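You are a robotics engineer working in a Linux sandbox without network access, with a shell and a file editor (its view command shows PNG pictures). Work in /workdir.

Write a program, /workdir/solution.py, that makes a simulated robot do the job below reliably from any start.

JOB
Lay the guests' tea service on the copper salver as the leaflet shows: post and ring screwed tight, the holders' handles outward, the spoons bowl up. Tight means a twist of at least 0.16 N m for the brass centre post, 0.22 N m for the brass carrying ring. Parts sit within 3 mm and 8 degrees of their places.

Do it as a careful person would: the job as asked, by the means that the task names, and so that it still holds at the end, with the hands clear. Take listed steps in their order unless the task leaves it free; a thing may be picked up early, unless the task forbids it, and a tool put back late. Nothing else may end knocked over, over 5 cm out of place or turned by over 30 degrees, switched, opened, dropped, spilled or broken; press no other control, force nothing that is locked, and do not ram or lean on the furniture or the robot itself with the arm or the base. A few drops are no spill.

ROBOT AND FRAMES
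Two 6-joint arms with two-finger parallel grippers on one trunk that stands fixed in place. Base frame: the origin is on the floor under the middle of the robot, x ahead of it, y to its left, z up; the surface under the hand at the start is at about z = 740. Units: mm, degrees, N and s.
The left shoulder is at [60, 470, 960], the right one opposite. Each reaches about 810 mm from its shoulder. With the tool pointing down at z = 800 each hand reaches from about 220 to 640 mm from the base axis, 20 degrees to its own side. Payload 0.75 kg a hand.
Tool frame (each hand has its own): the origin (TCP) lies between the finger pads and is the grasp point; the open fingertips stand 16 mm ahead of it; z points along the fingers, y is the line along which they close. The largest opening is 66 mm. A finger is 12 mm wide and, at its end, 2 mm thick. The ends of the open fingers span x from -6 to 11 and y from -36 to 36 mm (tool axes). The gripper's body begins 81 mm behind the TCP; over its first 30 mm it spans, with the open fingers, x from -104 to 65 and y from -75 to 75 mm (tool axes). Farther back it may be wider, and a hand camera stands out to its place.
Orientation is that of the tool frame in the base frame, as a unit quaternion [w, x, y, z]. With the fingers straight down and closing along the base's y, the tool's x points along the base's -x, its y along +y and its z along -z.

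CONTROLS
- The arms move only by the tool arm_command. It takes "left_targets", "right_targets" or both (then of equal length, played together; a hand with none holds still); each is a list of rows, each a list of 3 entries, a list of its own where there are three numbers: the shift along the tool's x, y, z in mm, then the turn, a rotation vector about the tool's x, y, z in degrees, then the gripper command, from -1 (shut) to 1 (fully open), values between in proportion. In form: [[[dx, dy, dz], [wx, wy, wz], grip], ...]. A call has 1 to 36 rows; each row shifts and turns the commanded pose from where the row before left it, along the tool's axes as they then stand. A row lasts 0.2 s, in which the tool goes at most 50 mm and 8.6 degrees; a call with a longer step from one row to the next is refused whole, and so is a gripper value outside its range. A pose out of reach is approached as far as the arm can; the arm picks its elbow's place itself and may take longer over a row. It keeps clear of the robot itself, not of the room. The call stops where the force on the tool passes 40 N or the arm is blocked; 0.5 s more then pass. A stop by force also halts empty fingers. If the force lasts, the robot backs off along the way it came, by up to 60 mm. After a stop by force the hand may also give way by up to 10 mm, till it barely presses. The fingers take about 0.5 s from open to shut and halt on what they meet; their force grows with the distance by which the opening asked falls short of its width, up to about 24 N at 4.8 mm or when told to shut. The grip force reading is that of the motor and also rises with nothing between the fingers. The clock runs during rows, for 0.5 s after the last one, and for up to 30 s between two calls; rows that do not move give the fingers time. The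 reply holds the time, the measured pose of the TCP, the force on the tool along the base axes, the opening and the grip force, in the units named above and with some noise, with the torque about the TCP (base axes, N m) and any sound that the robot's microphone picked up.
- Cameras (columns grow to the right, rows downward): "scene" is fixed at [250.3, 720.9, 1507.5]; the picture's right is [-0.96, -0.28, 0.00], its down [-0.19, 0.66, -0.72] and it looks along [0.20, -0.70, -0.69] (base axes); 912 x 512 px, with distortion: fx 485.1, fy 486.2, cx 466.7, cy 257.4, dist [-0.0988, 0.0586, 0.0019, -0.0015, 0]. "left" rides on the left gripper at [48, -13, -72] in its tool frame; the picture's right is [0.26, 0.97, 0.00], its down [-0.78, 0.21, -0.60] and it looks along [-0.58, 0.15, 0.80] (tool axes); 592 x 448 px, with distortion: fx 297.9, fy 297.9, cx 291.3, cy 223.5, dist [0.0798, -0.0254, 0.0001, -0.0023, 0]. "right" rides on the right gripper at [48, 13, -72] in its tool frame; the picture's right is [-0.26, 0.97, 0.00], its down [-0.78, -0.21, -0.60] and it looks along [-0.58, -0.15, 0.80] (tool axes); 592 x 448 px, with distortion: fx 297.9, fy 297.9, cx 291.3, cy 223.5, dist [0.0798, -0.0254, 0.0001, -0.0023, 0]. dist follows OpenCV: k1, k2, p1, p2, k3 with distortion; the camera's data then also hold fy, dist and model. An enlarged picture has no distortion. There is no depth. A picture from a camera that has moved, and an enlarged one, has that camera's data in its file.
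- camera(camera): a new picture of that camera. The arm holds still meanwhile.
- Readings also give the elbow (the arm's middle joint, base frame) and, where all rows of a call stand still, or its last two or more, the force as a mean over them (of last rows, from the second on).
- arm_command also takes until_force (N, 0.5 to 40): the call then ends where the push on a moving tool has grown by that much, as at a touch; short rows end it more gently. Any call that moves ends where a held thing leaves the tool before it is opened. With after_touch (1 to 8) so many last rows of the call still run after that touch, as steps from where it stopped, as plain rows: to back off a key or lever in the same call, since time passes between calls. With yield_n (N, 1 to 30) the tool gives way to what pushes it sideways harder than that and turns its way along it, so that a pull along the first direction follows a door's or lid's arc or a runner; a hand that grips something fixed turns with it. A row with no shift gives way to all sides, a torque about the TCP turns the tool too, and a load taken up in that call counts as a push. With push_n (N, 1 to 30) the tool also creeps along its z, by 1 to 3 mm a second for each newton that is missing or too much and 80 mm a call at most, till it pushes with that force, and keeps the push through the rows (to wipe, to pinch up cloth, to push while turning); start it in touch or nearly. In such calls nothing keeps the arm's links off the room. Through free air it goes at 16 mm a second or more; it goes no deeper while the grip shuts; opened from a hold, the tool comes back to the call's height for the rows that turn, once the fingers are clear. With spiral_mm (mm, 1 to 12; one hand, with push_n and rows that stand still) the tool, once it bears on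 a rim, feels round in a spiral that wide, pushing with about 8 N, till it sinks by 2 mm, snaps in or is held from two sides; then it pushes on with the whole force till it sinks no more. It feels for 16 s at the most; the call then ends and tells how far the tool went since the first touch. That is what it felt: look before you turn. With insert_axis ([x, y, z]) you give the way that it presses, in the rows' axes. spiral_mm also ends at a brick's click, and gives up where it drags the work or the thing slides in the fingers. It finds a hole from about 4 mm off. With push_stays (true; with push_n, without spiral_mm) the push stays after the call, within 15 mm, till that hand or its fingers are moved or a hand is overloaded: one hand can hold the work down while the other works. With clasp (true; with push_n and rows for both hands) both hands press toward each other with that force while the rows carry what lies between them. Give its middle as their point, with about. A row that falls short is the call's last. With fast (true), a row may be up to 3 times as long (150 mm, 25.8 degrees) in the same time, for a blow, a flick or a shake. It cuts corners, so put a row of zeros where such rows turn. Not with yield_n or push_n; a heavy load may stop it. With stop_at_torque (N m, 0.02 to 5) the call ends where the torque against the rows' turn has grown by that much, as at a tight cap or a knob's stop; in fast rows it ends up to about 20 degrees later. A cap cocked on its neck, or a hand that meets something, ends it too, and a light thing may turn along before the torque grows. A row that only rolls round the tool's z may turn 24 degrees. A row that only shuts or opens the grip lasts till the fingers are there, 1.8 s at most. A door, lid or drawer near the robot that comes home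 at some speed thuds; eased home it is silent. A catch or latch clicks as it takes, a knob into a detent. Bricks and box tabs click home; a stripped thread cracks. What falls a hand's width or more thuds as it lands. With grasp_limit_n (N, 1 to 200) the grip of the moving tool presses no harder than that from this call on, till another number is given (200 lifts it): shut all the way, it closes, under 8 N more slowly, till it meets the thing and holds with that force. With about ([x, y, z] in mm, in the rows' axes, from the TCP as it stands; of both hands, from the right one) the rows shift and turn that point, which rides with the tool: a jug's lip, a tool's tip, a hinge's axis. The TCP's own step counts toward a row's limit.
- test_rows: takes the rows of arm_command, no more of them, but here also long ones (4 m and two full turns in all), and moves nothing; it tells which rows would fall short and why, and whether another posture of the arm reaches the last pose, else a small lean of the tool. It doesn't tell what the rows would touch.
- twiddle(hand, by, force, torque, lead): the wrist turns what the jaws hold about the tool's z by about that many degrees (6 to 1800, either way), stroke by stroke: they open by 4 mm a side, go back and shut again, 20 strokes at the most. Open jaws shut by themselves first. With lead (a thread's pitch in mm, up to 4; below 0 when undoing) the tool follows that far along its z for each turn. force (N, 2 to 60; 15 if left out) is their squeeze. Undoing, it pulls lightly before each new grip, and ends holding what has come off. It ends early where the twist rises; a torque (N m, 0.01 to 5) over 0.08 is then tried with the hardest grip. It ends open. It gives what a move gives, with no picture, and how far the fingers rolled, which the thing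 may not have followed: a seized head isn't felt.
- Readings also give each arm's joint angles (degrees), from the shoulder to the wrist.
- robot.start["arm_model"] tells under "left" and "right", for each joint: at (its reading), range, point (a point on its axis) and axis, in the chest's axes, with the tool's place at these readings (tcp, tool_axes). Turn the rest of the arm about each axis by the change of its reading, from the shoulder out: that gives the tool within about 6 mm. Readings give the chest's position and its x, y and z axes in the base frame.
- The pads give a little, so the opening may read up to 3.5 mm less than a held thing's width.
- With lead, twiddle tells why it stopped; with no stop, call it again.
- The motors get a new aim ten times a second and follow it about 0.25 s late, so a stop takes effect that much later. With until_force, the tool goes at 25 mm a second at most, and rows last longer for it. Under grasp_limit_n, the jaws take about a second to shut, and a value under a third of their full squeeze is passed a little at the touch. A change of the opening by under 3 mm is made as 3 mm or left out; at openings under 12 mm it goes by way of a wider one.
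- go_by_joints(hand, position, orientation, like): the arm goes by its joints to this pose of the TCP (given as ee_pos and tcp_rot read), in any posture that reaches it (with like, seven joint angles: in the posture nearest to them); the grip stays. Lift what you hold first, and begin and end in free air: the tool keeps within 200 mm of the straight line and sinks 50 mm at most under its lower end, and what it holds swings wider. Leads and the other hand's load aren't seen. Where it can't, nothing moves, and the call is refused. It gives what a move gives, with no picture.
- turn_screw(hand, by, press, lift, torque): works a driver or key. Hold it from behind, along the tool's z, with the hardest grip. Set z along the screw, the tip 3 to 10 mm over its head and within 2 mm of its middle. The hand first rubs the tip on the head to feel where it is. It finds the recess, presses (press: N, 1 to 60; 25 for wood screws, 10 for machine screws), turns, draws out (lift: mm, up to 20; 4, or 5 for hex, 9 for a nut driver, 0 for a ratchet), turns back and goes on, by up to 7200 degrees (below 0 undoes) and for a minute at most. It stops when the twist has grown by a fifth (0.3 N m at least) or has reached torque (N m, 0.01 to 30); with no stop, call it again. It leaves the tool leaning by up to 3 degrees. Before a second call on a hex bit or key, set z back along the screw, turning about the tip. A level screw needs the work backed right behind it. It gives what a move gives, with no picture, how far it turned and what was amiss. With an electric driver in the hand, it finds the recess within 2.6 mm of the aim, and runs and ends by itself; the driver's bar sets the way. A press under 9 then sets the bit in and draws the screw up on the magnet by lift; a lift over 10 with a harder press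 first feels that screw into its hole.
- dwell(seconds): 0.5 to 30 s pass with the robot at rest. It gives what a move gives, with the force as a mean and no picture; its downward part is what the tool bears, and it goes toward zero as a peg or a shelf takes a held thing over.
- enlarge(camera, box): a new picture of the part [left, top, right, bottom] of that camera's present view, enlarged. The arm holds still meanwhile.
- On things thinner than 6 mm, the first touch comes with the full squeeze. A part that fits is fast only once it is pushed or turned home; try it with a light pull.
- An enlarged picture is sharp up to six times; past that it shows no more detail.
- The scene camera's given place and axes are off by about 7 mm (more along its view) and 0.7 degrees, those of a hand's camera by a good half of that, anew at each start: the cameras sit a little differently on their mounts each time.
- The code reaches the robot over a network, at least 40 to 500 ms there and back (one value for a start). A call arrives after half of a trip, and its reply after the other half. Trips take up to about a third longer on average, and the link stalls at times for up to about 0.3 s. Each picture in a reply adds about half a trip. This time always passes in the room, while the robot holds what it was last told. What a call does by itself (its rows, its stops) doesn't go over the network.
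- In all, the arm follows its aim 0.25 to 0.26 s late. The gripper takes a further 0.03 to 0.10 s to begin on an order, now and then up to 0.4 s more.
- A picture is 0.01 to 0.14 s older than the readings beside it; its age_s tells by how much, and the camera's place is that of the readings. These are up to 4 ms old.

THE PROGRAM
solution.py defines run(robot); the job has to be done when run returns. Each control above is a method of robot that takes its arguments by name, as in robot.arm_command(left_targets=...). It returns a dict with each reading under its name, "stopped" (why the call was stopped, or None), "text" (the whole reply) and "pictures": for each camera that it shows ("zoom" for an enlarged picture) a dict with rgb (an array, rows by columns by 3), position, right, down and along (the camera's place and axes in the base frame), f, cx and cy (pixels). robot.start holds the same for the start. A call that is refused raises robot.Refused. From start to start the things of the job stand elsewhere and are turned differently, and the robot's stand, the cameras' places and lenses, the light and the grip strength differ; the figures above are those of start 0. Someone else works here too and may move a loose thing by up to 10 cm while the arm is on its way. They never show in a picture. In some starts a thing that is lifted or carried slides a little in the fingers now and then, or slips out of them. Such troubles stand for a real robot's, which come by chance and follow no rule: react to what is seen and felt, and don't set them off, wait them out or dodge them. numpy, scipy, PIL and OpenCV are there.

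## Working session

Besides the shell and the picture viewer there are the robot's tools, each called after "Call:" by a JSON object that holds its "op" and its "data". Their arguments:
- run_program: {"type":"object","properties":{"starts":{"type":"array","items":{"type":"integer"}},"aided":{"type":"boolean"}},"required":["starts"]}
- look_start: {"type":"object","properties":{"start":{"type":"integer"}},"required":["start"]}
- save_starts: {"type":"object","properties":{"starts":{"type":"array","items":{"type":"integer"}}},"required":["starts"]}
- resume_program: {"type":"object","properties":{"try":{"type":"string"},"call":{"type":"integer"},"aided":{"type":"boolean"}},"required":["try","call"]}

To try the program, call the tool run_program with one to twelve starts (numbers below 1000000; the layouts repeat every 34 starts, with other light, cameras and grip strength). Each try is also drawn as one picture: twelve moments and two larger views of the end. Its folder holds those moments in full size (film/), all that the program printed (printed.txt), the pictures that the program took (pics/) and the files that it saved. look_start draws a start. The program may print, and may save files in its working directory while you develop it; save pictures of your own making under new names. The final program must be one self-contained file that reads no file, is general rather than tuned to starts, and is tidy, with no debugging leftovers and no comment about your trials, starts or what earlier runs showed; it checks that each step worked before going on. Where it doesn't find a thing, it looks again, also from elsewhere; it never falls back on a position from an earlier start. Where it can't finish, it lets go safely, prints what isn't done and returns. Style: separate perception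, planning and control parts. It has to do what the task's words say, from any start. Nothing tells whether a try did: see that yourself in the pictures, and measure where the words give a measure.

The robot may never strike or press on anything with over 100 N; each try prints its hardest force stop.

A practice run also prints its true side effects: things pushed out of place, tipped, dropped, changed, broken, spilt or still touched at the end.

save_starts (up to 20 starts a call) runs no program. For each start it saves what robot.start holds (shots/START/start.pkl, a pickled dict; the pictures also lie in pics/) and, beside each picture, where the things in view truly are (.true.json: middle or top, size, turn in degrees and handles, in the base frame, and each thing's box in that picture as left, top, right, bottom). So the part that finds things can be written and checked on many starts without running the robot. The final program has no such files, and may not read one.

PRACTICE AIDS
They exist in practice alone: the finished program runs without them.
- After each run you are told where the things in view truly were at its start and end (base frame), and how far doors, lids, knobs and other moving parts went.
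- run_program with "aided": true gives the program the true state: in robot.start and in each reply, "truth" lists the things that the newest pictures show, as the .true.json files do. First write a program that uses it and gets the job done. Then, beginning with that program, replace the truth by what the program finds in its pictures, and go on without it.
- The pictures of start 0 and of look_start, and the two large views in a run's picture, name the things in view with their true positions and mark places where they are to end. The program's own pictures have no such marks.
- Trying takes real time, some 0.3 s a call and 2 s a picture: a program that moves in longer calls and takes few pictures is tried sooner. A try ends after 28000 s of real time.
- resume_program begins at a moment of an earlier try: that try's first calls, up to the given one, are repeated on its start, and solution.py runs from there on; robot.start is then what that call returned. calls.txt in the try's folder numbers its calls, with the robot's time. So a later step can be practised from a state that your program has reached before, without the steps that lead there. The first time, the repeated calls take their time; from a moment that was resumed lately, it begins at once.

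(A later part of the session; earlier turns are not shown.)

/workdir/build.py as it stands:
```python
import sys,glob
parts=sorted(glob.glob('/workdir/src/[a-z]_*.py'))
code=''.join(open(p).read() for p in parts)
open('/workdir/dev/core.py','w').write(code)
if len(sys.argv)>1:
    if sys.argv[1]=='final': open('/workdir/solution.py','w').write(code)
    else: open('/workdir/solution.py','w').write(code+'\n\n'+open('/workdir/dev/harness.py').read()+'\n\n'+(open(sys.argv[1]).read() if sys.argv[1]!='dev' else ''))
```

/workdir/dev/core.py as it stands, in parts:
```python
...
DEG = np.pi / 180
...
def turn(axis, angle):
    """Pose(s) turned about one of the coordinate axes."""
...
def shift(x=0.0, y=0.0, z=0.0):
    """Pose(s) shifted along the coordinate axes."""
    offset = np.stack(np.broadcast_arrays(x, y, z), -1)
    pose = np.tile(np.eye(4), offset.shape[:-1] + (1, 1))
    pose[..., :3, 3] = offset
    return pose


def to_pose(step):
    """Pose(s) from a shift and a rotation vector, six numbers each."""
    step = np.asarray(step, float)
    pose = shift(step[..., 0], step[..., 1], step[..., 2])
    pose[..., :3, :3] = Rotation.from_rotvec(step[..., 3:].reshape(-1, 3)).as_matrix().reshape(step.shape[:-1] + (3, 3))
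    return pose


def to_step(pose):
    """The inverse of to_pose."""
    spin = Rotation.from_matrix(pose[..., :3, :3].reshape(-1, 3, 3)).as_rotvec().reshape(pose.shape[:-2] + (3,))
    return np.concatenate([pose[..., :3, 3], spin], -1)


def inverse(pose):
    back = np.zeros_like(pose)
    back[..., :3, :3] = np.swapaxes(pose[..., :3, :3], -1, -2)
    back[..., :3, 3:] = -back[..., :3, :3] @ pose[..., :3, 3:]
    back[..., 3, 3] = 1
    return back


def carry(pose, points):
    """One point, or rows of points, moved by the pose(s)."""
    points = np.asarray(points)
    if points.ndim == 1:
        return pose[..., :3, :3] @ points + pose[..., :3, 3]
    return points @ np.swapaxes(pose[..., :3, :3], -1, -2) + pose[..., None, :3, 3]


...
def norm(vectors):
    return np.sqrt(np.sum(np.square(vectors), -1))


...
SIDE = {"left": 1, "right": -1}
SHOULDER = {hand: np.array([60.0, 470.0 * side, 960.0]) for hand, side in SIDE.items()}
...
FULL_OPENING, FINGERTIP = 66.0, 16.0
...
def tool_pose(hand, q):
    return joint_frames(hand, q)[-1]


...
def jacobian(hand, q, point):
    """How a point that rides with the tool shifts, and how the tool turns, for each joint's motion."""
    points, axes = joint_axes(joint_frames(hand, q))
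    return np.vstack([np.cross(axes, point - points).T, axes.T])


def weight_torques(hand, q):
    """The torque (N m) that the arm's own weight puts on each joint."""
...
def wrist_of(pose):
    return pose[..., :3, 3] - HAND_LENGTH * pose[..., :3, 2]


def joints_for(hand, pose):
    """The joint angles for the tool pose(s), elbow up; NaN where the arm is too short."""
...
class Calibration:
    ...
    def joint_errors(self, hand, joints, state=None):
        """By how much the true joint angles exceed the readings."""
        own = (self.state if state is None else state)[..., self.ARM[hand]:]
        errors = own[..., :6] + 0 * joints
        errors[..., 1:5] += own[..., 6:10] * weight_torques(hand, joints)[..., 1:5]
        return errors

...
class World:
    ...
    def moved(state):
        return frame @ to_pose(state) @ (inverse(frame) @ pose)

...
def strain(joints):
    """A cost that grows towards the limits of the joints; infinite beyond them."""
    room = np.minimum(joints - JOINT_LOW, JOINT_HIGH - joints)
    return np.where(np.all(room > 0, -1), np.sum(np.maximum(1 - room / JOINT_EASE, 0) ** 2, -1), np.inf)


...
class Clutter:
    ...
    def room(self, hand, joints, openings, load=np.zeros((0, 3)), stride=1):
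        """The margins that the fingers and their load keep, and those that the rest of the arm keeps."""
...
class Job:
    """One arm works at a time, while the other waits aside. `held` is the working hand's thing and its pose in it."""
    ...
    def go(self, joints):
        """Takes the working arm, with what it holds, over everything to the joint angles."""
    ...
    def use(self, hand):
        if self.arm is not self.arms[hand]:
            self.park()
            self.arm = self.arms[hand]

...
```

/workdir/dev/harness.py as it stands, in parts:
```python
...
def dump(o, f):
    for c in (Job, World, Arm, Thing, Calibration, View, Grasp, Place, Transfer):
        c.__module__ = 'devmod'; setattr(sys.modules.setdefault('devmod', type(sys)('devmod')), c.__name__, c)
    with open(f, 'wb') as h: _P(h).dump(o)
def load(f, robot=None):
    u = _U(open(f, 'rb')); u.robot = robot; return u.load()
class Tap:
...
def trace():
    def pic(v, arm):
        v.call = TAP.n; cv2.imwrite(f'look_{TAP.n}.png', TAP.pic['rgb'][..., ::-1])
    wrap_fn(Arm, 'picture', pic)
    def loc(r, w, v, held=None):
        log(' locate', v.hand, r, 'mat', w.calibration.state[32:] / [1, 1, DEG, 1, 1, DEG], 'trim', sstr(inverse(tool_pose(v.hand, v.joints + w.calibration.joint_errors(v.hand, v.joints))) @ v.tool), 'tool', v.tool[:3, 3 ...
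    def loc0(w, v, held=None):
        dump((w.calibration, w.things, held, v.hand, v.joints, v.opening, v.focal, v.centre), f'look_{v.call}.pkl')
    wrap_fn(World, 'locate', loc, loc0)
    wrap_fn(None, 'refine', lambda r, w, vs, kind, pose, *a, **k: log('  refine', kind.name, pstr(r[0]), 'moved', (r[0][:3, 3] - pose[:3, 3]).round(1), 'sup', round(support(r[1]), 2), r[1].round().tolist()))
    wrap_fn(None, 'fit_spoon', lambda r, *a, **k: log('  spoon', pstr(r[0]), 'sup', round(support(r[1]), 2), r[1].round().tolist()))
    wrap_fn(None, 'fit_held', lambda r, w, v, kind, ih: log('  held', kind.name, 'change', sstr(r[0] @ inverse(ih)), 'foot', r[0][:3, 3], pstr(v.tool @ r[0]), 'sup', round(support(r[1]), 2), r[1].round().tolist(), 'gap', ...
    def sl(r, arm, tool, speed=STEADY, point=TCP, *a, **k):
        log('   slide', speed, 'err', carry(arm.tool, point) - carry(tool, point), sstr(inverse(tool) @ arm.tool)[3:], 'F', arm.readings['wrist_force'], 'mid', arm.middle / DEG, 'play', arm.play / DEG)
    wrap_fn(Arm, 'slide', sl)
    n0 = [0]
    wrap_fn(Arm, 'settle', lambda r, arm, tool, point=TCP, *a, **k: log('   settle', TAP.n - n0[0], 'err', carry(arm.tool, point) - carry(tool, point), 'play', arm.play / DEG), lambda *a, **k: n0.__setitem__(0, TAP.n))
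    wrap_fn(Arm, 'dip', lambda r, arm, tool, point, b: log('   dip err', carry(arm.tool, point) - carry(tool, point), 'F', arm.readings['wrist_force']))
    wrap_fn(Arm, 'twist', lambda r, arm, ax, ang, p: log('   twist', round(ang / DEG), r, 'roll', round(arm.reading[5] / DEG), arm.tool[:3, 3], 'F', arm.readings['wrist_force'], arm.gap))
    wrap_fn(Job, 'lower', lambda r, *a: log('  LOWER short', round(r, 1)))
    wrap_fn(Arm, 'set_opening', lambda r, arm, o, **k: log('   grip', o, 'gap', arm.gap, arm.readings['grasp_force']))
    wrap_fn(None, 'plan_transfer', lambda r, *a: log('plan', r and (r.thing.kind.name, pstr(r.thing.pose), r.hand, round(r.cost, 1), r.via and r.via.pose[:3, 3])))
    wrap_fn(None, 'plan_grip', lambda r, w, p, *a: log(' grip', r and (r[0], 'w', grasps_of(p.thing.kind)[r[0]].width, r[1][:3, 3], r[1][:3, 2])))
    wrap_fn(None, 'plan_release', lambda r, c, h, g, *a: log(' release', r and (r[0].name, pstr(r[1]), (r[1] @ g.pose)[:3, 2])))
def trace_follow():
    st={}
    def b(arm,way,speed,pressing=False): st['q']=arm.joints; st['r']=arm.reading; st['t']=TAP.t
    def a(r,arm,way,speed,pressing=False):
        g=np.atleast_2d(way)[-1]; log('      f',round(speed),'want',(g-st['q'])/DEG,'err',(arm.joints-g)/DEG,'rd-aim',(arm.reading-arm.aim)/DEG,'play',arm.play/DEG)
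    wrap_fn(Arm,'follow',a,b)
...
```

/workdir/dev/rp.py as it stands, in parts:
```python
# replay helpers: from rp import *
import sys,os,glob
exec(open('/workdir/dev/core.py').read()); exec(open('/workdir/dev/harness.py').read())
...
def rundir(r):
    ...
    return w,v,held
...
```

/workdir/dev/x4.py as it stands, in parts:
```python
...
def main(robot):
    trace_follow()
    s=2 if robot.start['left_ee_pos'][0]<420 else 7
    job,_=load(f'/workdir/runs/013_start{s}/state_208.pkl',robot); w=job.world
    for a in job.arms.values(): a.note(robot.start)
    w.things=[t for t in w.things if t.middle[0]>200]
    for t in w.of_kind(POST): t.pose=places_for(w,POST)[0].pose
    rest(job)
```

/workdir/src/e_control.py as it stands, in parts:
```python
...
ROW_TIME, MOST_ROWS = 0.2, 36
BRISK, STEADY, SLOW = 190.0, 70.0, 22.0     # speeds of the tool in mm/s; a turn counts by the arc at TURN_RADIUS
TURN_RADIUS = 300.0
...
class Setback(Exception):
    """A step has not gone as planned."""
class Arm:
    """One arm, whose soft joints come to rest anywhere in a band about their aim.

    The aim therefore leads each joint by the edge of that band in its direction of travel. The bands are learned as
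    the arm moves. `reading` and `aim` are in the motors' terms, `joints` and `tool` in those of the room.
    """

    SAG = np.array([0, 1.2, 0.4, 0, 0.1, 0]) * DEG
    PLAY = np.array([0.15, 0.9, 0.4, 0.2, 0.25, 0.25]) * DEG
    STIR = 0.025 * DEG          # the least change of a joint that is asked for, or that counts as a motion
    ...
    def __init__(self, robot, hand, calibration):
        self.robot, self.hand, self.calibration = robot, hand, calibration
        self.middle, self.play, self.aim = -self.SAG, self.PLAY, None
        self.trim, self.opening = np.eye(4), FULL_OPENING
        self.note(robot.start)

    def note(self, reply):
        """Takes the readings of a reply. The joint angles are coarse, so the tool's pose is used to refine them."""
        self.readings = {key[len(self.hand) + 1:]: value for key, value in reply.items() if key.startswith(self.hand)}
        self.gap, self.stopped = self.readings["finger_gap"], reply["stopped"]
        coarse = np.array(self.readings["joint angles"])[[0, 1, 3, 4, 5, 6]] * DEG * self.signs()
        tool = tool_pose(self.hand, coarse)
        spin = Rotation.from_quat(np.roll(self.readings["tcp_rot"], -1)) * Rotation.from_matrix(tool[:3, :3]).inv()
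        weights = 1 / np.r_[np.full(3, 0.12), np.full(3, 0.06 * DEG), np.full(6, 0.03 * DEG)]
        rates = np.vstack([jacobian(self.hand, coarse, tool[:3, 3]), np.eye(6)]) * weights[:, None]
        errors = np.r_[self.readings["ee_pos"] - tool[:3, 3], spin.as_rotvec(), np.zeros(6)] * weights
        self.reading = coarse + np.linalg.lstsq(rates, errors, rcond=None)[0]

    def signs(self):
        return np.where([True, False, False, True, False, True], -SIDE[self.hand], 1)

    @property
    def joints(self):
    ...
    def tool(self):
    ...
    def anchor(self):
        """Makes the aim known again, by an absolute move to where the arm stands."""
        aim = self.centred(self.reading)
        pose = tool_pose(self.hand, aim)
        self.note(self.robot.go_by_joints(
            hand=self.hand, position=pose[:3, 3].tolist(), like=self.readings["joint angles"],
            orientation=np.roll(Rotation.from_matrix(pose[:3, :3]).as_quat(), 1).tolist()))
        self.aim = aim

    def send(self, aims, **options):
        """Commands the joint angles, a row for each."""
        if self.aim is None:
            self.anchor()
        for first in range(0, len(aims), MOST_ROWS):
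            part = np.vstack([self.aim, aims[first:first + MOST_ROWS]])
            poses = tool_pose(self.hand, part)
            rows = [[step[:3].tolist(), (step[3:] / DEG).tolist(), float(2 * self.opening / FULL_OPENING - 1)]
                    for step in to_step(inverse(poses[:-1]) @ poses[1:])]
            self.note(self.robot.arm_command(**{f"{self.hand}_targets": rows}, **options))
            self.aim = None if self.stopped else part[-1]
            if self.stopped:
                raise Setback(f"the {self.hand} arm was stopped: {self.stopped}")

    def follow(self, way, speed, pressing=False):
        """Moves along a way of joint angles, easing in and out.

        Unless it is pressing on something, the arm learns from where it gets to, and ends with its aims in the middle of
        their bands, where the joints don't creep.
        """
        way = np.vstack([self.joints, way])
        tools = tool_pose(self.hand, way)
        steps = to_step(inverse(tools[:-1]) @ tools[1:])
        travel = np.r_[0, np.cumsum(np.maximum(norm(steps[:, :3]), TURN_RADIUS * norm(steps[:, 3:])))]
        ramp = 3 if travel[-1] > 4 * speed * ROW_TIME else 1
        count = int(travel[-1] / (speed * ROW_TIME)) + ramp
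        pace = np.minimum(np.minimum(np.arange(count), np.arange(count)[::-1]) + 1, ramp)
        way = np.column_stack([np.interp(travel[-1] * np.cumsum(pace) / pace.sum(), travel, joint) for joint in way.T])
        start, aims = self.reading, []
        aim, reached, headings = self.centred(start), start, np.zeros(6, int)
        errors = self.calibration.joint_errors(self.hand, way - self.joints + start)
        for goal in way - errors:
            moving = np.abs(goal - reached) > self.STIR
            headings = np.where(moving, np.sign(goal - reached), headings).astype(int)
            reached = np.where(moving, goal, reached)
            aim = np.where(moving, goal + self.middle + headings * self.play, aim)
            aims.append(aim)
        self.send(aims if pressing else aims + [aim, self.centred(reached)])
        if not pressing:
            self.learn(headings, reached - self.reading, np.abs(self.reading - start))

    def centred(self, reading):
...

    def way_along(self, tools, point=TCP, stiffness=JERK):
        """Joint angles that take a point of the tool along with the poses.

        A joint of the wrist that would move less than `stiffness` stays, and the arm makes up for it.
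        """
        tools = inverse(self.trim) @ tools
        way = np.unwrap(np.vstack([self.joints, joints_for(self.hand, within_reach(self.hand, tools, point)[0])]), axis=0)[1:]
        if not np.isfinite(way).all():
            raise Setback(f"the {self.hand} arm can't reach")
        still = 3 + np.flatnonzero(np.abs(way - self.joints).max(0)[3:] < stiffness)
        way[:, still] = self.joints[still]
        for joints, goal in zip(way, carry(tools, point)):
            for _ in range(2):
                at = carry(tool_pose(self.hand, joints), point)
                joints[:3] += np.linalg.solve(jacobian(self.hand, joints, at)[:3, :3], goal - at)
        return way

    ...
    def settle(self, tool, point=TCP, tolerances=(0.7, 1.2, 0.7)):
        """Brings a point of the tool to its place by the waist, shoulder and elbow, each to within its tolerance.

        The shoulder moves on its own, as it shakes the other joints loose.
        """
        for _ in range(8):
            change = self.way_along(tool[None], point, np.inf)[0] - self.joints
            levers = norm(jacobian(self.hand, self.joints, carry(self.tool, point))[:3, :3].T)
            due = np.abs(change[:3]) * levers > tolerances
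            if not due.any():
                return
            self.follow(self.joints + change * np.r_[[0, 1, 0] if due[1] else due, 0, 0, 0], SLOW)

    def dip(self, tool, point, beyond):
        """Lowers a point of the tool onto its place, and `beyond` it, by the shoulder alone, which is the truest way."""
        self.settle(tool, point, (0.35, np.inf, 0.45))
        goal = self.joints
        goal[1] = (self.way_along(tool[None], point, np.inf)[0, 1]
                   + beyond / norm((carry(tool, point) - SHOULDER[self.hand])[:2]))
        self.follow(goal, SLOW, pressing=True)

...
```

```bash
cd /workdir
python3 - <<'EOF'
p='src/e_control.py'; s=open(p).read()
def rep(a,b):
    global s
    assert s.count(a)==1,(a,s.count(a)); s=s.replace(a,b)
a=s.index("    def send(self, aims, **options):"); b=s.index("    def follow(")
s=s[:a]+'''    def send(self, aims):
        """Commands the joint angles, a row for each. The robot takes rounded rows, so each makes up for the last."""
        if self.aim is None:
            self.anchor()
        for first in range(0, len(aims), MOST_ROWS):
            part, rows = np.array(aims[first:first + MOST_ROWS]), []
            for pose in tool_pose(self.hand, part):
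                step = to_step(inverse(self.command) @ pose)
                rows.append([step[:3].round(1).tolist(), (step[3:] / DEG).round(2).tolist(),
                             float(2 * self.opening / FULL_OPENING - 1)])
                self.command = self.command @ to_pose(np.r_[rows[-1][0], np.multiply(rows[-1][1], DEG)])
            self.note(self.robot.arm_command(**{f"{self.hand}_targets": rows}))
            self.aim = None if self.stopped else part[-1]
            if self.stopped:
                raise Setback(f"the {self.hand} arm was stopped: {self.stopped}")

'''+s[b:]
rep("        self.aim = aim\n","        self.aim, self.command = aim, pose\n")
rep("self.middle, self.play, self.aim = -self.SAG, self.PLAY, None","self.middle, self.play, self.aim, self.command = -self.SAG, self.PLAY, None, None")
open(p,'w').write(s)
EOF
cat > dev/x6.py <<'EOF'
def main(robot):
    job=Job(robot); data=[]; R=np.random.default_rng(5)
    job.arm=job.arms['right']
    for hand in ('left','right'):
        job.use(hand); arm=job.arm
        for i in range(14):
            while True:
                T=shift(R.uniform(260,480),SIDE[hand]*R.uniform(-60,450),R.uniform(960,1010))@turn(Z,R.uniform(-3,3))@turn(Y,np.pi+R.uniform(0,.7))@turn(Z,R.uniform(-3,3))
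                q=joints_for(hand,T)
                if strain(q)<.6 and (norm(wrist_of(T)-SHOULDER[hand])>(520 if i%3 else 0)): break
            job.go(q)
            for k in range(5):
                d=R.choice([-1,1],6)*R.uniform(2.2,3.5,6)*DEG*[.4,1,.6,.6,.6,.6]
                a0=arm.aim.copy(); r0=arm.reading; a1=arm.centred(q)+d*(.5+.5*(k%2)); n=6 if k%2 else 3
                arm.send(list(np.linspace(a0,a1,n+1)[1:])+[a1]); data.append((hand,i,k,a0,r0,a1,arm.reading,n))
    pickle.dump(data,open('data.pkl','wb'))
EOF
python3 build.py dev/x6.py
```

```text
(no output)
```

Call:
{"op": "run_program", "data": {"starts": [2,7]}}

```text
start 2: the program ran to its end; ended at 393 s after 177 calls; force stops 0; side effects: none; picture: runs/020_start2/film.png
truly, at the start (base frame, mm): copper service salver middle [385.0, 120.0, 774.0], turned -90.0 degrees; copper sugar dish middle [253.0, -77.0, 769.0], turned -4.0 degrees; copper glass holder middle [266.0, 327.0, 774.0], turned 90.0 degrees; blue-rimmed tea glass middle [226.0, 560.0, 765.0], turned -168.0 degrees; copper glass lid middle [246.0, -224.0, 770.0], turned -69.0 degrees; guest spoon middle [527.0, -15.0, 804.0], turned -90.0 degrees; copper glass holder middle [352.0, 327.0, 774.0], turned 90.0 degrees; blue-rimmed tea glass middle [352.0, 435.0, 795.0], turned -90.0 degrees; copper glass lid middle [356.0, -266.0, 761.0], turned 2.0 degrees; guest spoon middle [527.0, -57.0, 804.0], turned -90.0 degrees; copper glass holder middle [438.0, 327.0, 774.0], turned 90.0 degrees; blue-rimmed tea glass middle [438.0, 435.0, 795.0], turned -90.0 degrees; copper glass lid middle [347.0, -193.0, 770.0], turned -88.0 degrees; guest spoon middle [527.0, -99.0, 804.0], turned -90.0 degrees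; copper glass holder middle [524.0, 327.0, 774.0], turned 90.0 degrees; blue-rimmed tea glass middle [524.0, 435.0, 795.0], turned -90.0 degrees
truly, at the end (base frame, mm): copper service salver middle [385.0, 120.0, 774.0], turned -90.0 degrees; copper sugar dish middle [253.0, -77.0, 769.0], turned -4.0 degrees; copper glass holder middle [266.0, 327.0, 774.0], turned 90.0 degrees; blue-rimmed tea glass middle [226.0, 560.0, 765.0], turned -168.0 degrees; copper glass lid middle [246.0, -224.0, 770.0], turned -69.0 degrees; guest spoon middle [527.0, -15.0, 804.0], turned -90.0 degrees; copper glass holder middle [352.0, 327.0, 774.0], turned 90.0 degrees; blue-rimmed tea glass middle [352.0, 435.0, 795.0], turned -90.0 degrees; copper glass lid middle [356.0, -266.0, 761.0], turned 2.0 degrees; guest spoon middle [527.0, -57.0, 804.0], turned -90.0 degrees; copper glass holder middle [438.0, 327.0, 774.0], turned 90.0 degrees; blue-rimmed tea glass middle [438.0, 435.0, 795.0], turned -90.0 degrees; copper glass lid middle [347.0, -193.0, 770.0], turned -88.0 degrees; guest spoon middle [527.0, -99.0, 804.0], turned -90.0 degrees; copper glass holder middle [524.0, 327.0, 774.0], turned 90.0 degrees; blue-rimmed tea glass middle [524.0, 435.0, 795.0], turned -90.0 degrees

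start 7: the program ran to its end; ended at 424 s after 177 calls; force stops 0; side effects: none; picture: runs/020_start7/film.png
truly, at the start (base frame, mm): copper service salver middle [435.0, 120.0, 774.0], turned -90.0 degrees; copper sugar dish middle [294.0, -64.0, 769.0], turned -89.0 degrees; copper glass holder middle [257.0, 302.0, 763.0], turned -173.0 degrees; blue-rimmed tea glass middle [319.0, 504.0, 783.0], turned -40.0 degrees; copper glass lid middle [274.0, -212.0, 767.0], turned 48.0 degrees; guest spoon middle [577.0, -15.0, 804.0], turned -90.0 degrees; copper glass holder middle [402.0, 327.0, 774.0], turned 90.0 degrees; blue-rimmed tea glass middle [402.0, 435.0, 795.0], turned -90.0 degrees; copper glass lid middle [489.0, -289.0, 758.0], turned 16.0 degrees; guest spoon middle [577.0, -57.0, 804.0], turned -90.0 degrees; copper glass holder middle [488.0, 327.0, 774.0], turned 90.0 degrees; blue-rimmed tea glass middle [488.0, 435.0, 795.0], turned -90.0 degrees; copper glass lid middle [403.0, -218.0, 770.0], turned -96.0 degrees; guest spoon middle [577.0, -99.0, 804.0], turned -90.0 degrees; copper glass holder middle [574.0, 327.0, 774.0], turned 90.0 degrees; blue-rimmed tea glass middle [574.0, 435.0, 795.0], turned -90.0 degrees
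truly, at the end (base frame, mm): copper service salver middle [435.0, 120.0, 774.0], turned -90.0 degrees; copper sugar dish middle [294.0, -64.0, 769.0], turned -89.0 degrees; copper glass holder middle [257.0, 302.0, 763.0], turned -173.0 degrees; blue-rimmed tea glass middle [319.0, 504.0, 783.0], turned -40.0 degrees; copper glass lid middle [274.0, -212.0, 767.0], turned 48.0 degrees; guest spoon middle [577.0, -15.0, 804.0], turned -90.0 degrees; copper glass holder middle [402.0, 327.0, 774.0], turned 90.0 degrees; blue-rimmed tea glass middle [402.0, 435.0, 795.0], turned -90.0 degrees; copper glass lid middle [489.0, -289.0, 758.0], turned 16.0 degrees; guest spoon middle [577.0, -57.0, 804.0], turned -90.0 degrees; copper glass holder middle [488.0, 327.0, 774.0], turned 90.0 degrees; blue-rimmed tea glass middle [488.0, 435.0, 795.0], turned -90.0 degrees; copper glass lid middle [403.0, -218.0, 770.0], turned -96.0 degrees; guest spoon middle [577.0, -99.0, 804.0], turned -90.0 degrees; copper glass holder middle [574.0, 327.0, 774.0], turned 90.0 degrees; blue-rimmed tea glass middle [574.0, 435.0, 795.0], turned -90.0 degrees
```

```bash
cd /workdir/dev; cat > j1.py <<'EOF'
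from rp import *
for s in (2,7):
  D=pickle.load(open(f'/workdir/runs/020_start{s}/data.pkl','rb'))
  for hand in SIDE:
    d=[x for x in D if x[0]==hand]; a0,r0,a1,r1=(np.array([x[k] for x in d]) for k in (3,4,5,6)); tau=weight_torques(hand,r1)
    h=np.sign(r1-r0); moved=(abs(r1-r0)>.3*DEG)&(h==np.sign(a1-a0)); e=(r1-a1)/DEG; bend=r1[:,2]/DEG
    print(s,hand,'tau range',tau.min(0),tau.max(0))
    for j in range(6):
        m=moved[:,j]&(bend>45); A=np.column_stack([np.ones(len(d)),tau[:,j]-tau[:,j].mean(),-h[:,j],-h[:,j]*(abs(tau[:,j])-abs(tau[:,j]).mean()),-h[:,j]*abs(r1-r0)[:,j]/DEG])[m]
        if j in (0,5): A[:,[1,3]]=0
        x=np.linalg.lstsq(A,e[m,j],rcond=1e-6)[0]; A2=A[:,[0,2]]; x2=np.linalg.lstsq(A2,e[m,j],rcond=None)[0]
        print('  j',j,m.sum(),'mean tau %.2f'%tau[:,j].mean(),'sag,dsag,play,dplay,trav',x,'res %.2f'%np.std(e[m,j]-A@x),'| simple',x2,'%.2f'%np.std(e[m,j]-A2@x2))
EOF
python3 j1.py
```

```text
2 left tau range [ 0.    2.31  2.93 -0.27 -0.57 -0.06] [0.   9.63 4.18 0.43 0.41 0.04]
  j 0 45 mean tau 0.00 sag,dsag,play,dplay,trav [ 0.    0.    0.22  0.   -0.05] res 0.07 | simple [0.   0.17] 0.07
  j 1 45 mean tau 7.21 sag,dsag,play,dplay,trav [1.09 0.16 0.78 0.08 0.  ] res 0.10 | simple [0.98 0.73] 0.31
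  j 2 46 mean tau 3.68 sag,dsag,play,dplay,trav [ 0.44  0.06  0.39  0.07 -0.05] res 0.16 | simple [0.43 0.33] 0.17
  j 3 51 mean tau 0.14 sag,dsag,play,dplay,trav [0.11 0.75 0.14 0.27 0.02] res 0.12 | simple [0.15 0.16] 0.16
  j 4 49 mean tau -0.09 sag,dsag,play,dplay,trav [-0.01  0.25  0.17  0.12  0.  ] res 0.14 | simple [-0.02  0.18] 0.15
  j 5 49 mean tau -0.01 sag,dsag,play,dplay,trav [ 0.01  0.    0.23  0.   -0.04] res 0.15 | simple [0.01 0.17] 0.15
2 right tau range [ 0.    5.49  3.03 -0.39 -0.49 -0.06] [0.   9.16 4.08 0.39 0.23 0.04]
  j 0 51 mean tau 0.00 sag,dsag,play,dplay,trav [-0.02  0.    0.14  0.   -0.02] res 0.08 | simple [-0.02  0.12] 0.08
  j 1 38 mean tau 7.72 sag,dsag,play,dplay,trav [1.12 0.15 0.87 0.1  0.  ] res 0.07 | simple [1.06 0.84] 0.16
  j 2 47 mean tau 3.73 sag,dsag,play,dplay,trav [ 0.47  0.07  0.39 -0.02 -0.05] res 0.17 | simple [0.47 0.32] 0.18
  j 3 53 mean tau -0.04 sag,dsag,play,dplay,trav [ 0.    0.53  0.16  0.21 -0.02] res 0.15 | simple [-0.01  0.12] 0.19
  j 4 48 mean tau -0.04 sag,dsag,play,dplay,trav [-0.06  0.31  0.12 -0.02  0.02] res 0.18 | simple [-0.06  0.15] 0.19
  j 5 51 mean tau -0.01 sag,dsag,play,dplay,trav [-0.09 -0.    0.21  0.   -0.01] res 0.17 | simple [-0.09  0.18] 0.17
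7 left tau range [ 0.    2.31  2.93 -0.27 -0.57 -0.06] [0.   9.67 4.17 0.43 0.41 0.04]
  j 0 49 mean tau 0.00 sag,dsag,play,dplay,trav [-0.01 -0.    0.15  0.   -0.03] res 0.08 | simple [-0.01  0.12] 0.08
  j 1 40 mean tau 7.20 sag,dsag,play,dplay,trav [1.06 0.14 0.74 0.08 0.02] res 0.14 | simple [0.94 0.72] 0.31
  j 2 48 mean tau 3.68 sag,dsag,play,dplay,trav [0.43 0.15 0.32 0.04 0.01] res 0.21 | simple [0.42 0.33] 0.22
  j 3 52 mean tau 0.14 sag,dsag,play,dplay,trav [ 0.12  0.62  0.16  0.01 -0.01] res 0.13 | simple [0.16 0.14] 0.16
  j 4 50 mean tau -0.08 sag,dsag,play,dplay,trav [ 0.02  0.15  0.24  0.27 -0.01] res 0.19 | simple [0.   0.22] 0.19
  j 5 51 mean tau -0.01 sag,dsag,play,dplay,trav [ 0.01 -0.    0.09  0.    0.03] res 0.13 | simple [0.01 0.14] 0.13
7 right tau range [ 0.    5.48  3.03 -0.39 -0.49 -0.06] [0.   9.16 4.08 0.39 0.23 0.04]
  j 0 43 mean tau 0.00 sag,dsag,play,dplay,trav [-0.01  0.    0.18  0.   -0.02] res 0.07 | simple [-0.01  0.16] 0.07
  j 1 39 mean tau 7.72 sag,dsag,play,dplay,trav [1.15 0.15 0.79 0.08 0.01] res 0.14 | simple [1.07 0.77] 0.20
  j 2 47 mean tau 3.73 sag,dsag,play,dplay,trav [ 0.41  0.06  0.32 -0.1  -0.01] res 0.20 | simple [0.41 0.3 ] 0.20
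  j 3 52 mean tau -0.04 sag,dsag,play,dplay,trav [-0.07  0.71  0.15  0.12  0.01] res 0.11 | simple [-0.07  0.16] 0.20
  j 4 48 mean tau -0.04 sag,dsag,play,dplay,trav [ 0.03  0.41  0.26  0.03 -0.06] res 0.18 | simple [0.02 0.18] 0.20
  j 5 51 mean tau -0.01 sag,dsag,play,dplay,trav [-0.05  0.    0.16  0.    0.02] res 0.16 | simple [-0.05  0.2 ] 0.16
```

```bash
cd /workdir
python3 - <<'EOF'
p='src/e_control.py'; s=open(p).read()
def rep(a,b):
    global s
    assert s.count(a)==1,(a,s.count(a)); s=s.replace(a,b)
a=s.index('    """One arm, whose soft joints'); b=s.index("    def note(self, reply):")
s=s[:a]+'''    """One arm, whose soft joints sag under their load and come to rest anywhere in a band about their aim.

    The aim therefore leads each joint by the edge of that band in its direction of travel. `reading` and `aim` are in
    the motors' terms, `joints` and `tool` in those of the room.
    """

    SAG = np.array([0, 0.15, 0.118, 0.65, 0.3, 0]) * DEG            # for each N m of load
    PLAY = np.array([0.15, 0.17, 0.33, 0.15, 0.18, 0.17]) * DEG     # half the band without a load
    DRAG = np.array([0, 0.085, 0, 0, 0, 0]) * DEG                   # what each N m of load adds to that
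    STIR = 0.025 * DEG          # the least change of a joint that is asked for
    JERK = 0.35 * DEG           # the wrist's joints can't make smaller steps than this

    def __init__(self, robot, hand, calibration):
        self.robot, self.hand, self.calibration = robot, hand, calibration
        self.signs = np.where([True, False, False, True, False, True], -SIDE[hand], 1)
        self.aim, self.command, self.trim, self.opening = None, None, np.eye(4), FULL_OPENING
        self.note(robot.start)

'''+s[b:]
rep("* DEG * self.signs()","* DEG * self.signs")
rep('''    def signs(self):
        return np.where([True, False, False, True, False, True], -SIDE[self.hand], 1)

''','')
a=s.index("    def follow("); b=s.index("    def way_along(")
s=s[:a]+'''    def aim_for(self, reading, lead=0.0):
        """The aim at which the joints stand at the reading: in the middle of their bands, or so many half bands on."""
        torques = weight_torques(self.hand, reading)
        return reading - self.SAG * torques + lead * (self.PLAY + self.DRAG * np.abs(torques))

    def follow(self, way, speed, pressing=False, urge=1.0):
        """Moves along a way of joint angles, easing in and out; `urge` scales the lead of the aims.

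        Unless it is pressing on something, the arm ends with its aims in the middle of their bands, where the joints
        don't creep.
        """
        way = np.vstack([self.joints, way])
        tools = tool_pose(self.hand, way)
        steps = to_step(inverse(tools[:-1]) @ tools[1:])
        travel = np.r_[0, np.cumsum(np.maximum(norm(steps[:, :3]), TURN_RADIUS * norm(steps[:, 3:])))]
        ramp = 3 if travel[-1] > 4 * speed * ROW_TIME else 1
        count = int(travel[-1] / (speed * ROW_TIME)) + ramp
        pace = np.minimum(np.minimum(np.arange(count), np.arange(count)[::-1]) + 1, ramp)
        way = np.column_stack([np.interp(travel[-1] * np.cumsum(pace) / pace.sum(), travel, joint) for joint in way.T])
        reached, headings, aims = self.reading, np.zeros(6), []
        for goal in way - self.calibration.joint_errors(self.hand, way - self.joints + self.reading):
            moving = np.abs(goal - reached) > self.STIR
            headings, reached = np.where(moving, np.sign(goal - reached), headings), np.where(moving, goal, reached)
            aims.append(self.aim_for(reached, urge * headings))
        self.send(aims if pressing else aims + [aims[-1], self.aim_for(reached)])

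'''+s[b:]
s=s.replace("self.centred(","self.aim_for(")
a=s.index("        for _ in range(8):\n            change"); b=s.index("    def dip(")
s=s[:a]+'''        urge, asked = np.ones(6), np.zeros(6)
        for _ in range(10):
            change = self.way_along(tool[None], point, np.inf)[0] - self.joints
            levers = norm(jacobian(self.hand, self.joints, carry(self.tool, point))[:3, :3].T)
            due = np.abs(change[:3]) * levers > tolerances
            if not due.any():
                return
            urge += np.clip(0.5 * change * np.sign(asked) / (self.aim_for(self.reading, 1) - self.aim_for(self.reading)), -0.2, 0.2)
            asked = change * np.r_[[0, 1, 0] if due[1] else due, 0, 0, 0]
            self.follow(self.joints + asked, SLOW, urge=urge)

'''+s[b:]
open(p,'w').write(s)
p='dev/harness.py'; s=open(p).read()
s=s.replace(", 'mid', arm.middle / DEG, 'play', arm.play / DEG)",")").replace(", 'play', arm.play / DEG), lambda","), lambda")
s=s.replace("def b(arm,way,speed,pressing=False):","def b(arm,way,*a,**k):").replace("def a(r,arm,way,speed,pressing=False):","def a(r,arm,way,speed,*a,**k):").replace(",'rd-aim',(arm.reading-arm.aim)/DEG,'play',arm.play/DEG)",")")
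open(p,'w').write(s)
p='dev/x4.py'; s=open(p).read()
s=s.replace("    for a in job.arms.values(): a.note(robot.start)\n","    for h in SIDE: job.arms[h]=Arm(robot,h,w.calibration)\n    job.arm=job.arms['left']\n")
open(p,'w').write(s)
EOF
python3 build.py dev/x4.py
```

```text
(no output)
```

Call:
{"op": "resume_program", "data": {"try": "013_start2", "call": 208}}

```text
start 2: the program ran to its end; ended at 716 s after 160 calls; force stops 0; side effects: service ring is still touched; picture: runs/021_start2/film.png
truly, at the start (base frame, mm): copper service salver middle [385.0, 120.0, 774.0], turned -90.0 degrees; copper sugar dish middle [253.0, -77.0, 769.0], turned -4.0 degrees; copper glass holder middle [266.0, 327.0, 774.0], turned 90.0 degrees; blue-rimmed tea glass middle [226.0, 560.0, 765.0], turned -168.0 degrees; copper glass lid middle [246.0, -224.0, 770.0], turned -69.0 degrees; guest spoon middle [527.0, -15.0, 804.0], turned -90.0 degrees; copper glass holder middle [352.0, 327.0, 774.0], turned 90.0 degrees; blue-rimmed tea glass middle [352.0, 435.0, 795.0], turned -90.0 degrees; copper glass lid middle [356.0, -266.0, 761.0], turned 2.0 degrees; guest spoon middle [527.0, -57.0, 804.0], turned -90.0 degrees; copper glass holder middle [438.0, 327.0, 774.0], turned 90.0 degrees; blue-rimmed tea glass middle [438.0, 435.0, 795.0], turned -90.0 degrees; copper glass lid middle [347.0, -193.0, 770.0], turned -88.0 degrees; guest spoon middle [527.0, -99.0, 804.0], turned -90.0 degrees; copper glass holder middle [524.0, 327.0, 774.0], turned 90.0 degrees; blue-rimmed tea glass middle [524.0, 435.0, 795.0], turned -90.0 degrees
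truly, at the end (base frame, mm): copper service salver middle [386.0, 120.0, 774.0], turned -91.0 degrees; copper sugar dish middle [386.0, 120.0, 861.0], turned -36.0 degrees; copper glass holder middle [266.0, 326.0, 774.0], turned 90.0 degrees; blue-rimmed tea glass middle [226.0, 560.0, 765.0], turned -168.0 degrees; copper glass lid middle [246.0, -224.0, 770.0], turned -69.0 degrees; guest spoon middle [527.0, -15.0, 804.0], turned -90.0 degrees; copper glass holder middle [352.0, 326.0, 774.0], turned 90.0 degrees; blue-rimmed tea glass middle [352.0, 435.0, 795.0], turned -90.0 degrees; copper glass lid middle [356.0, -267.0, 761.0], turned 2.0 degrees; guest spoon middle [527.0, -57.0, 804.0], turned -90.0 degrees; copper glass holder middle [438.0, 326.0, 774.0], turned 90.0 degrees; blue-rimmed tea glass middle [438.0, 435.0, 795.0], turned -90.0 degrees; copper glass lid middle [347.0, -193.0, 770.0], turned -88.0 degrees; copper glass holder middle [524.0, 326.0, 774.0], turned 90.0 degrees; blue-rimmed tea glass middle [524.0, 435.0, 795.0], turned -90.0 degrees; copper glass lid middle [524.0, -198.0, 770.0], turned -90.0 degrees
```

```bash
cd /workdir; grep -v ' f ' runs/021_start2/out.txt | cut -c1-200 | head -120
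```

```text
[0 0s 0c] checkpoint 0
[0 0s 1c] plan ('dish', '[253.2 -76.7 750.7] t0.6 y0', 'left', np.float64(0.1), None)
[0 0s 1c]  grip (np.int64(9), 'w', array(18), array([254.89, -79.63, 785.62]), array([-0.01,  0.01, -1.  ]))
[4 474s 1c]  locate left True mat [385.02 119.37   0.13   0.8   -3.44  -0.05] trim [ 0.08  0.34  0.06  0.   -0.03 -0.04] tool [256. -80. 826.]
[4 474s 1c]   refine dish [253.2 -79.  751.9] t0.3 y2 moved [ 0.  -2.3  1.2] sup 0.72 [[297.0, 407.0]]
[4 474s 1c]  grip (np.int64(9), 'w', array(18), array([254.84, -81.39, 786.87]), array([-0.  , -0.01, -1.  ]))
[5 475s 1c]    slide 70.0 err [ 0.36 -0.26 -0.29] [-0.25 -0.08  0.  ] F [3.4, -10.4, 0.4]
[6 476s 1c]    slide 70.0 err [ 0.83 -1.15  7.54] [-0.14 -0.48 -0.  ] F [-2.9, 10.1, 0.5]
[7 478s 1c]    settle 1 err [ 0.22  0.87 -1.62]
[8 480s 1c]    slide 22.0 err [-0.04  0.63 -0.2 ] [-0.19  0.1  -0.01] F [-0.9, 2.9, -1.3]
[13 486s 1c]    settle 5 err [ 0.18 -0.07 -0.36]
[14 487s 1c]    grip 0 gap 17.0 33.3
[15 488s 1c]    slide 70.0 err [-0.3   0.16 -0.66] [-0.01  0.14  0.03] F [1.4, -4.2, -1.5]
[16 488s 2c]  locate left True mat [385.01 119.37   0.14   0.8   -3.47  -0.05] trim [ 0.14  0.26 -0.05 -0.02  0.   -0.02] tool [254. -81. 798.]
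[16 488s 2c]   held dish change [0.71 0.35 0.46 0.63 0.44 0.64] foot [ 3.49 -0.1  35.01] [252.5 -77.8 762.9] t0.9 y31 sup 0.78 [[290.0, 368.0]] gap 17.0
[16 488s 2c]  release (0, '[385.8 115.9 844. ] t0.0 y0', array([ 0.01, -0.01, -1.  ]))
[20 495s 2c]  locate left True mat [385.02 119.37   0.13   1.    -3.38  -0.05] trim [-0.28 -1.01 -0.42  0.01  0.02 -0.03] tool [384. 113. 935.]
[20 495s 2c]   held dish change [0.   0.04 0.04 0.08 0.01 0.09] foot [ 3.49 -0.1  35.05] [384.5 116.6 900.1] t0.3 y-0 sup 0.73 [[273.0, 368.0]] gap 17.0
[20 495s 2c]  release (0, '[386. 116. 844.] t0.0 y0', array([ 0.02, -0.01, -1.  ]))
[29 506s 2c]    settle 8 err [ 0.63 -0.61  4.95]
[30 508s 2c]    dip err [-0.33  0.51 -5.71] F [-1.7, 1.9, 0.1]
[31 509s 2c]    slide 22.0 err [ 0.12  0.23 -0.62] [0.59 1.21 0.09] F [-4.4, 3.7, -1.1]
[32 510s 2c]    slide 22.0 err [-0.34 -0.01 -0.6 ] [-0.11  0.25  0.01] F [6.1, -7.3, -1.8]
[33 511s 2c]    slide 22.0 err [-0.94  0.58 -1.4 ] [0.64 1.1  0.11] F [-2.8, 3.6, -0.2]
[34 512s 2c]    slide 22.0 err [ 0.1  -0.04  3.06] [-0.2   0.12  0.07] F [3.9, -5.9, 0.7]
[34 512s 2c]   LOWER short 0.6
[36 514s 2c]    grip 34.0 gap 34.0 0.0
[37 516s 2c]    slide 70.0 err [-0.14 -0.31 -0.65] [-0.11  0.01  0.08] F [2.7, -2.9, 0.5]
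[38 516s 3c]  locate left True mat [385.02 119.37   0.13   1.73  -2.96   0.06] trim [ 0.09 -0.29 -0.71 -0.01  0.05  0.06] tool [386. 113. 919.]
[38 516s 3c]   refine dish [386.9 116.9 843.6] t0.7 y5 moved [ 0.7 -0.1 -0.9] sup 0.62 [[244.0, 391.0]]
[38 516s 3c] checkpoint 38
[38 516s 4c] plan ('ring', '[380.6 -81.  752.1] t0.8 y87', 'right', np.float64(4.0), array([260.46, -23.82, 752.  ]))
[39 522s 5c]  grip (np.int64(47), 'w', array(40.2), array([380.42, -80.55, 789.14]), array([ 0.01, -0.01, -1.  ]))
[43 531s 5c]  locate right True mat [384.95 119.26   0.12   1.67  -2.82   0.02] trim [-0.3   0.03 -0.73 -0.03 -0.14  0.03] tool [380. -80. 837.]
[43 531s 5c]   refine ring [379.1 -80.5 749. ] t0.3 y90 moved [-1.5  0.6 -3.2] sup 0.75 [[125.0, 163.0]]
[43 531s 5c]  grip (np.int64(47), 'w', array(40.2), array([378.9 , -80.33, 785.96]), array([ 0., -0., -1.]))
[44 533s 5c]    slide 70.0 err [-0.56  0.02  0.01] [-0.12  0.14 -0.18] F [0.5, 0.0, 0.0]
[45 534s 5c]    slide 70.0 err [ 0.06 -0.07  0.19] [-0.08  0.17 -0.15] F [0.5, 0.5, 0.1]
[45 534s 5c]    settle 0 err [ 0.06 -0.07  0.19]
[46 537s 5c]    slide 22.0 err [-0.53  0.22  0.3 ] [-0.11  0.11 -0.2 ] F [0.4, 0.7, -0.6]
[46 537s 5c]    settle 0 err [-0.53  0.22  0.3 ]
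[47 538s 5c]    grip 0 gap 37.5 32.9
[48 540s 5c]    slide 70.0 err [ 0.02 -0.9  -2.2 ] [-0.13  0.03 -0.04] F [2.7, 3.4, -1.4]
[49 540s 5c]  locate right True mat [384.88 119.17   0.11   1.66  -2.75   0.01] trim [-0.42  0.4  -0.79 -0.05 -0.14  0.01] tool [378. -82. 796.]
[49 540s 5c]   held ring change [ 0.66 -0.01 -2.17  0.19 -0.08 -0.37] foot [ 1.04 -0.21 35.21] [379.5 -81.7 761. ] t0.3 y90 sup 0.72 [[155.0, 212.0]] gap 37.5
[49 540s 5c]  release (None, '[260.5 -23.8 752. ] t0.0 y0', array([-0.01, -0.  , -1.  ]))
[53 548s 6c]  locate right True mat [384.84 119.15   0.12   1.93  -2.81  -0.02] trim [-0.02 -0.9   1.02  0.01  0.05  0.17] tool [262. -22. 798.]
[53 548s 6c]   held ring change [-0.63 -0.26  0.85  0.07  0.19  0.64] foot [ 0.53 -0.5  36.06] [262.  -22.9 762.3] t0.2 y-1 sup 0.73 [[159.0, 215.0]] gap 37.5
[53 548s 6c]  release (None, '[260.5 -23.8 752. ] t0.0 y0', array([-0.01, -0.  , -1.  ]))
[58 555s 6c]    settle 4 err [1.48 2.8  7.16]
[59 556s 6c]    dip err [ 0.65  0.83 -1.23] F [-0.5, 0.5, 1.8]
[59 556s 6c]   LOWER short -1.2
[61 558s 6c]    grip 56.2 gap 56.4 0.1
[62 560s 6c]    slide 70.0 err [ 0.07 -0.84  0.45] [-0.05  0.14  0.05] F [0.1, -1.7, -0.5]
[63 560s 6c]  locate right True mat [384.79 119.06   0.11   2.69  -2.61  -0.06] trim [ 0.2  -0.85  0.14  0.03  0.08  0.13] tool [261. -24. 835.]
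[63 560s 6c]   refine ring [261.1 -24.3 750.8] t0.1 y1 moved [ 0.1 -1.2  0.1] sup 0.8 [[138.0, 170.0]]
[63 560s 6c] checkpoint 63
[63 560s 7c] plan ('ring', '[261.1 -24.3 750.8] t0.1 y1', 'left', np.float64(0.0), None)
[65 568s 7c]  grip (np.int64(9), 'w', array(40.2), array([261.18, -24.28, 787.82]), array([-0., -0., -1.]))
[68 575s 8c]  locate left True mat [384.77 119.13   0.11   2.64  -2.68  -0.04] trim [ 0.01  0.69 -0.41 -0.07  0.01 -0.02] tool [262. -24. 836.]
[68 575s 8c]   refine ring [261.1 -25.6 750.9] t0.4 y1 moved [ 0.  -1.4  0.1] sup 0.66 [[117.0, 172.0]]
[68 575s 8c]  grip (np.int64(9), 'w', array(40.2), array([260.93, -25.44, 787.89]), array([ 0.01, -0.  , -1.  ]))
[69 576s 8c]    slide 70.0 err [ 0.7  -0.11  2.28] [ 0.04 -0.07 -0.02] F [-1.0, 2.8, -0.8]
[70 578s 8c]    slide 70.0 err [0.43 0.65 1.12] [-0.01 -0.11  0.13] F [0.1, 0.7, -0.5]
[70 578s 8c]    settle 0 err [0.43 0.65 1.12]
[71 580s 8c]    slide 22.0 err [-0.01  0.73 -0.54] [-0.11  0.09  0.2 ] F [1.4, -3.6, -0.9]
[72 582s 8c]    settle 1 err [ 0.52  0.12 -0.48]
[73 583s 8c]    grip 0 gap 37.8 32.8
[74 584s 8c]    slide 70.0 err [-0.18  0.44 -0.73] [-0.07  0.04  0.04] F [2.4, -6.8, -1.1]
[75 584s 8c]  locate left True mat [384.76 119.21   0.12   2.6   -2.55  -0.03] trim [-0.19  0.74 -0.46 -0.06  0.05 -0.05] tool [261. -25. 799.]
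[75 584s 8c]   held ring change [-0.24  0.24 -0.42  0.03  0.33  0.66] foot [-0.67  0.13 36.31] [261.6 -25.3 762.7] t0.4 y1 sup 0.7 [[158.0, 220.0]] gap 37.8
[75 584s 8c]  release (0, '[387.4 116.7 878. ] t0.0 y0', array([ 0., -0., -1.]))
[79 591s 8c]  locate left True mat [384.78 119.2    0.12   2.37  -2.64   0.03] trim [ 0.59  0.29 -0.69  0.11  0.04  0.03] tool [388. 118. 938.]
[79 591s 9c]   held ring change [ 0.75  0.11 -0.81  0.38 -0.09 -0.22] foot [ 0.02  0.01 35.5 ] [388.3 117.8 902.8] t0.4 y0 sup 0.73 [[162.0, 218.0]] gap 37.8
[79 591s 9c]  release (0, '[387.2 116.6 878. ] t0.0 y0', array([ 0.01, -0.  , -1.  ]))
[82 596s 9c]    settle 2 err [ 0.71 -0.74  8.51]
[83 597s 9c]    dip err [-0.3   0.42 -3.78] F [-0.3, 1.9, 3.6]
[84 598s 9c]    slide 22.0 err [ 0.27 -0.48  4.15] [-0.02  0.09  0.19] F [-1.0, -0.2, 10.5]
[84 598s 9c]   LOWER short 1.6
[85 602s 9c]    twist 110 0.07 roll 150 [386.8  116.21 913.82] F [-3.0, 3.6, 5.2] 36.7
[86 603s 9c]    twist 16 0.09 roll 166 [386.77 116.18 913.83] F [-5.8, 6.8, 2.5] 36.7
[88 605s 9c]    grip 56.2 gap 56.7 0.0
[90 607s 9c]  locate left True mat [384.78 119.18   0.12   2.44  -2.32   0.15] trim [ 0.18  0.72 -0.05 -0.1   0.01 -0.06] tool [386. 117. 914.]
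[91 609s 9c]    slide 22.0 err [-0.61  0.16  0.07] [-0.44 -0.02 -0.05] F [-2.1, 2.6, -1.8]
[94 613s 9c]    settle 3 err [ 0.02 -0.13  0.91]
[95 614s 9c]    grip 0 gap 38.3 32.6
[96 618s 9c]    twist 110 0.05 roll 96 [386.15 117.36 917.67] F [2.2, -2.1, -6.0] 38.1
[97 621s 9c]    twist 70 0.07 roll 166 [386.55 117.25 917.17] F [-3.1, 2.9, 4.8] 38.1
[99 623s 9c]    grip 56.2 gap 55.9 0.1
[101 625s 9c]  locate left True mat [384.79 119.17   0.12   2.25  -1.36  -0.16] trim [-0.05  0.68 -0.21 -0.09 -0.03 -0.08] tool [387. 117. 918.]
[102 627s 9c]    slide 22.0 err [ 0.23 -1.07  0.81] [-0.05 -0.15  0.03] F [1.8, -1.0, -0.4]
[103 628s 9c]    settle 1 err [-0.13 -0.54  0.81]
[104 630s 9c]    grip 0 gap 38.1 33.5
[105 634s 9c]    twist 110 0.02 roll 97 [386.03 117.81 917.67] F [2.6, -3.3, -5.6] 38.1
[106 637s 9c]    twist 69 0.05 roll 166 [386.25 118.16 917.07] F [-3.0, 2.1, 4.7] 37.8
[108 639s 9c]    grip 56.2 gap 55.9 0.0
[110 641s 10c]  locate left True mat [384.8  119.16   0.12   1.7   -0.67  -0.49] trim [ 0.08  0.6  -0.07 -0.09  0.01 -0.04] tool [386. 118. 917.]
[111 643s 10c]    slide 22.0 err [ 0.56 -0.76 -1.82] [-0.25 -0.15 -0.06] F [2.5, -2.9, -1.1]
[113 645s 10c]    settle 2 err [ 0.16 -0.14 -0.56]
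[114 646s 10c]    grip 0 gap 37.8 32.9
[115 650s 10c]    twist 110 0.03 roll 96 [385.6  118.   916.07] F [3.0, -4.3, -3.6] 37.8
[116 653s 10c]    twist 70 0.05 roll 166 [385.55 118.22 915.72] F [3.0, -4.7, -1.9] 37.8
[118 655s 10c]    grip 56.2 gap 55.6 0.0
[120 657s 10c]  locate left True mat [384.8  119.15   0.12   1.59  -0.51  -0.52] trim [ 0.24  0.68 -0.14 -0.06  0.01 -0.1 ] tool [385. 118. 916.]
[121 659s 10c]    slide 22.0 err [-0.85  0.21  0.9 ] [-0.1  -0.06 -0.18] F [-0.7, -0.6, -0.9]
[123 661s 10c]    settle 2 err [-0.14 -0.34 -0.35]
[124 663s 10c]    grip 0 gap 37.8 32.7
[125 667s 11c]    twist 110 0.07 roll 97 [385.7  118.44 915.48] F [3.6, -5.8, -1.7] 37.8
[126 670s 11c]    twist 69 0.05 roll 166 [386.06 118.59 915.04] F [0.9, -3.0, 7.7] 37.8
[128 672s 11c]    grip 56.2 gap 56.7 0.0
[130 674s 11c]  locate left True mat [384.81 119.14   0.12   1.56  -0.27  -0.6 ] trim [ 0.19  0.52 -0.08 -0.09  0.02 -0.05] tool [386. 119. 915.]
[131 676s 11c]    slide 22.0 err [ 0.05 -0.75 -0.15] [-0.33 -0.1   0.03] F [0.1, 0.5, -0.9]
[132 677s 11c]    settle 1 err [-0.24 -0.37 -0.56]
[133 678s 11c]    grip 0 gap 37.8 33.0
[134 682s 11c]    twist 110 0.05 roll 96 [385.66 118.66 914.51] F [3.9, -6.3, -2.6] 37.8
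[135 685s 11c]    twist 70 0.07 roll 166 [385.76 118.67 913.94] F [0.7, -2.8, 7.5] 37.5
[137 687s 11c]    grip 56.2 gap 56.4 0.0
[139 689s 11c]  locate left True mat [384.81 119.14   0.12   1.34  -0.03  -0.71] trim [ 0.06  0.43 -0.17 -0.08 -0.01 -0.02] tool [386. 119. 914.]
[140 691s 11c]    slide 22.0 err [-0.64 -0.88  0.29] [-0.07  0.05  0.22] F [0.6, -0.9, -0.6]
[141 692s 11c]    settle 1 err [ 0.27 -0.12  0.29]
```

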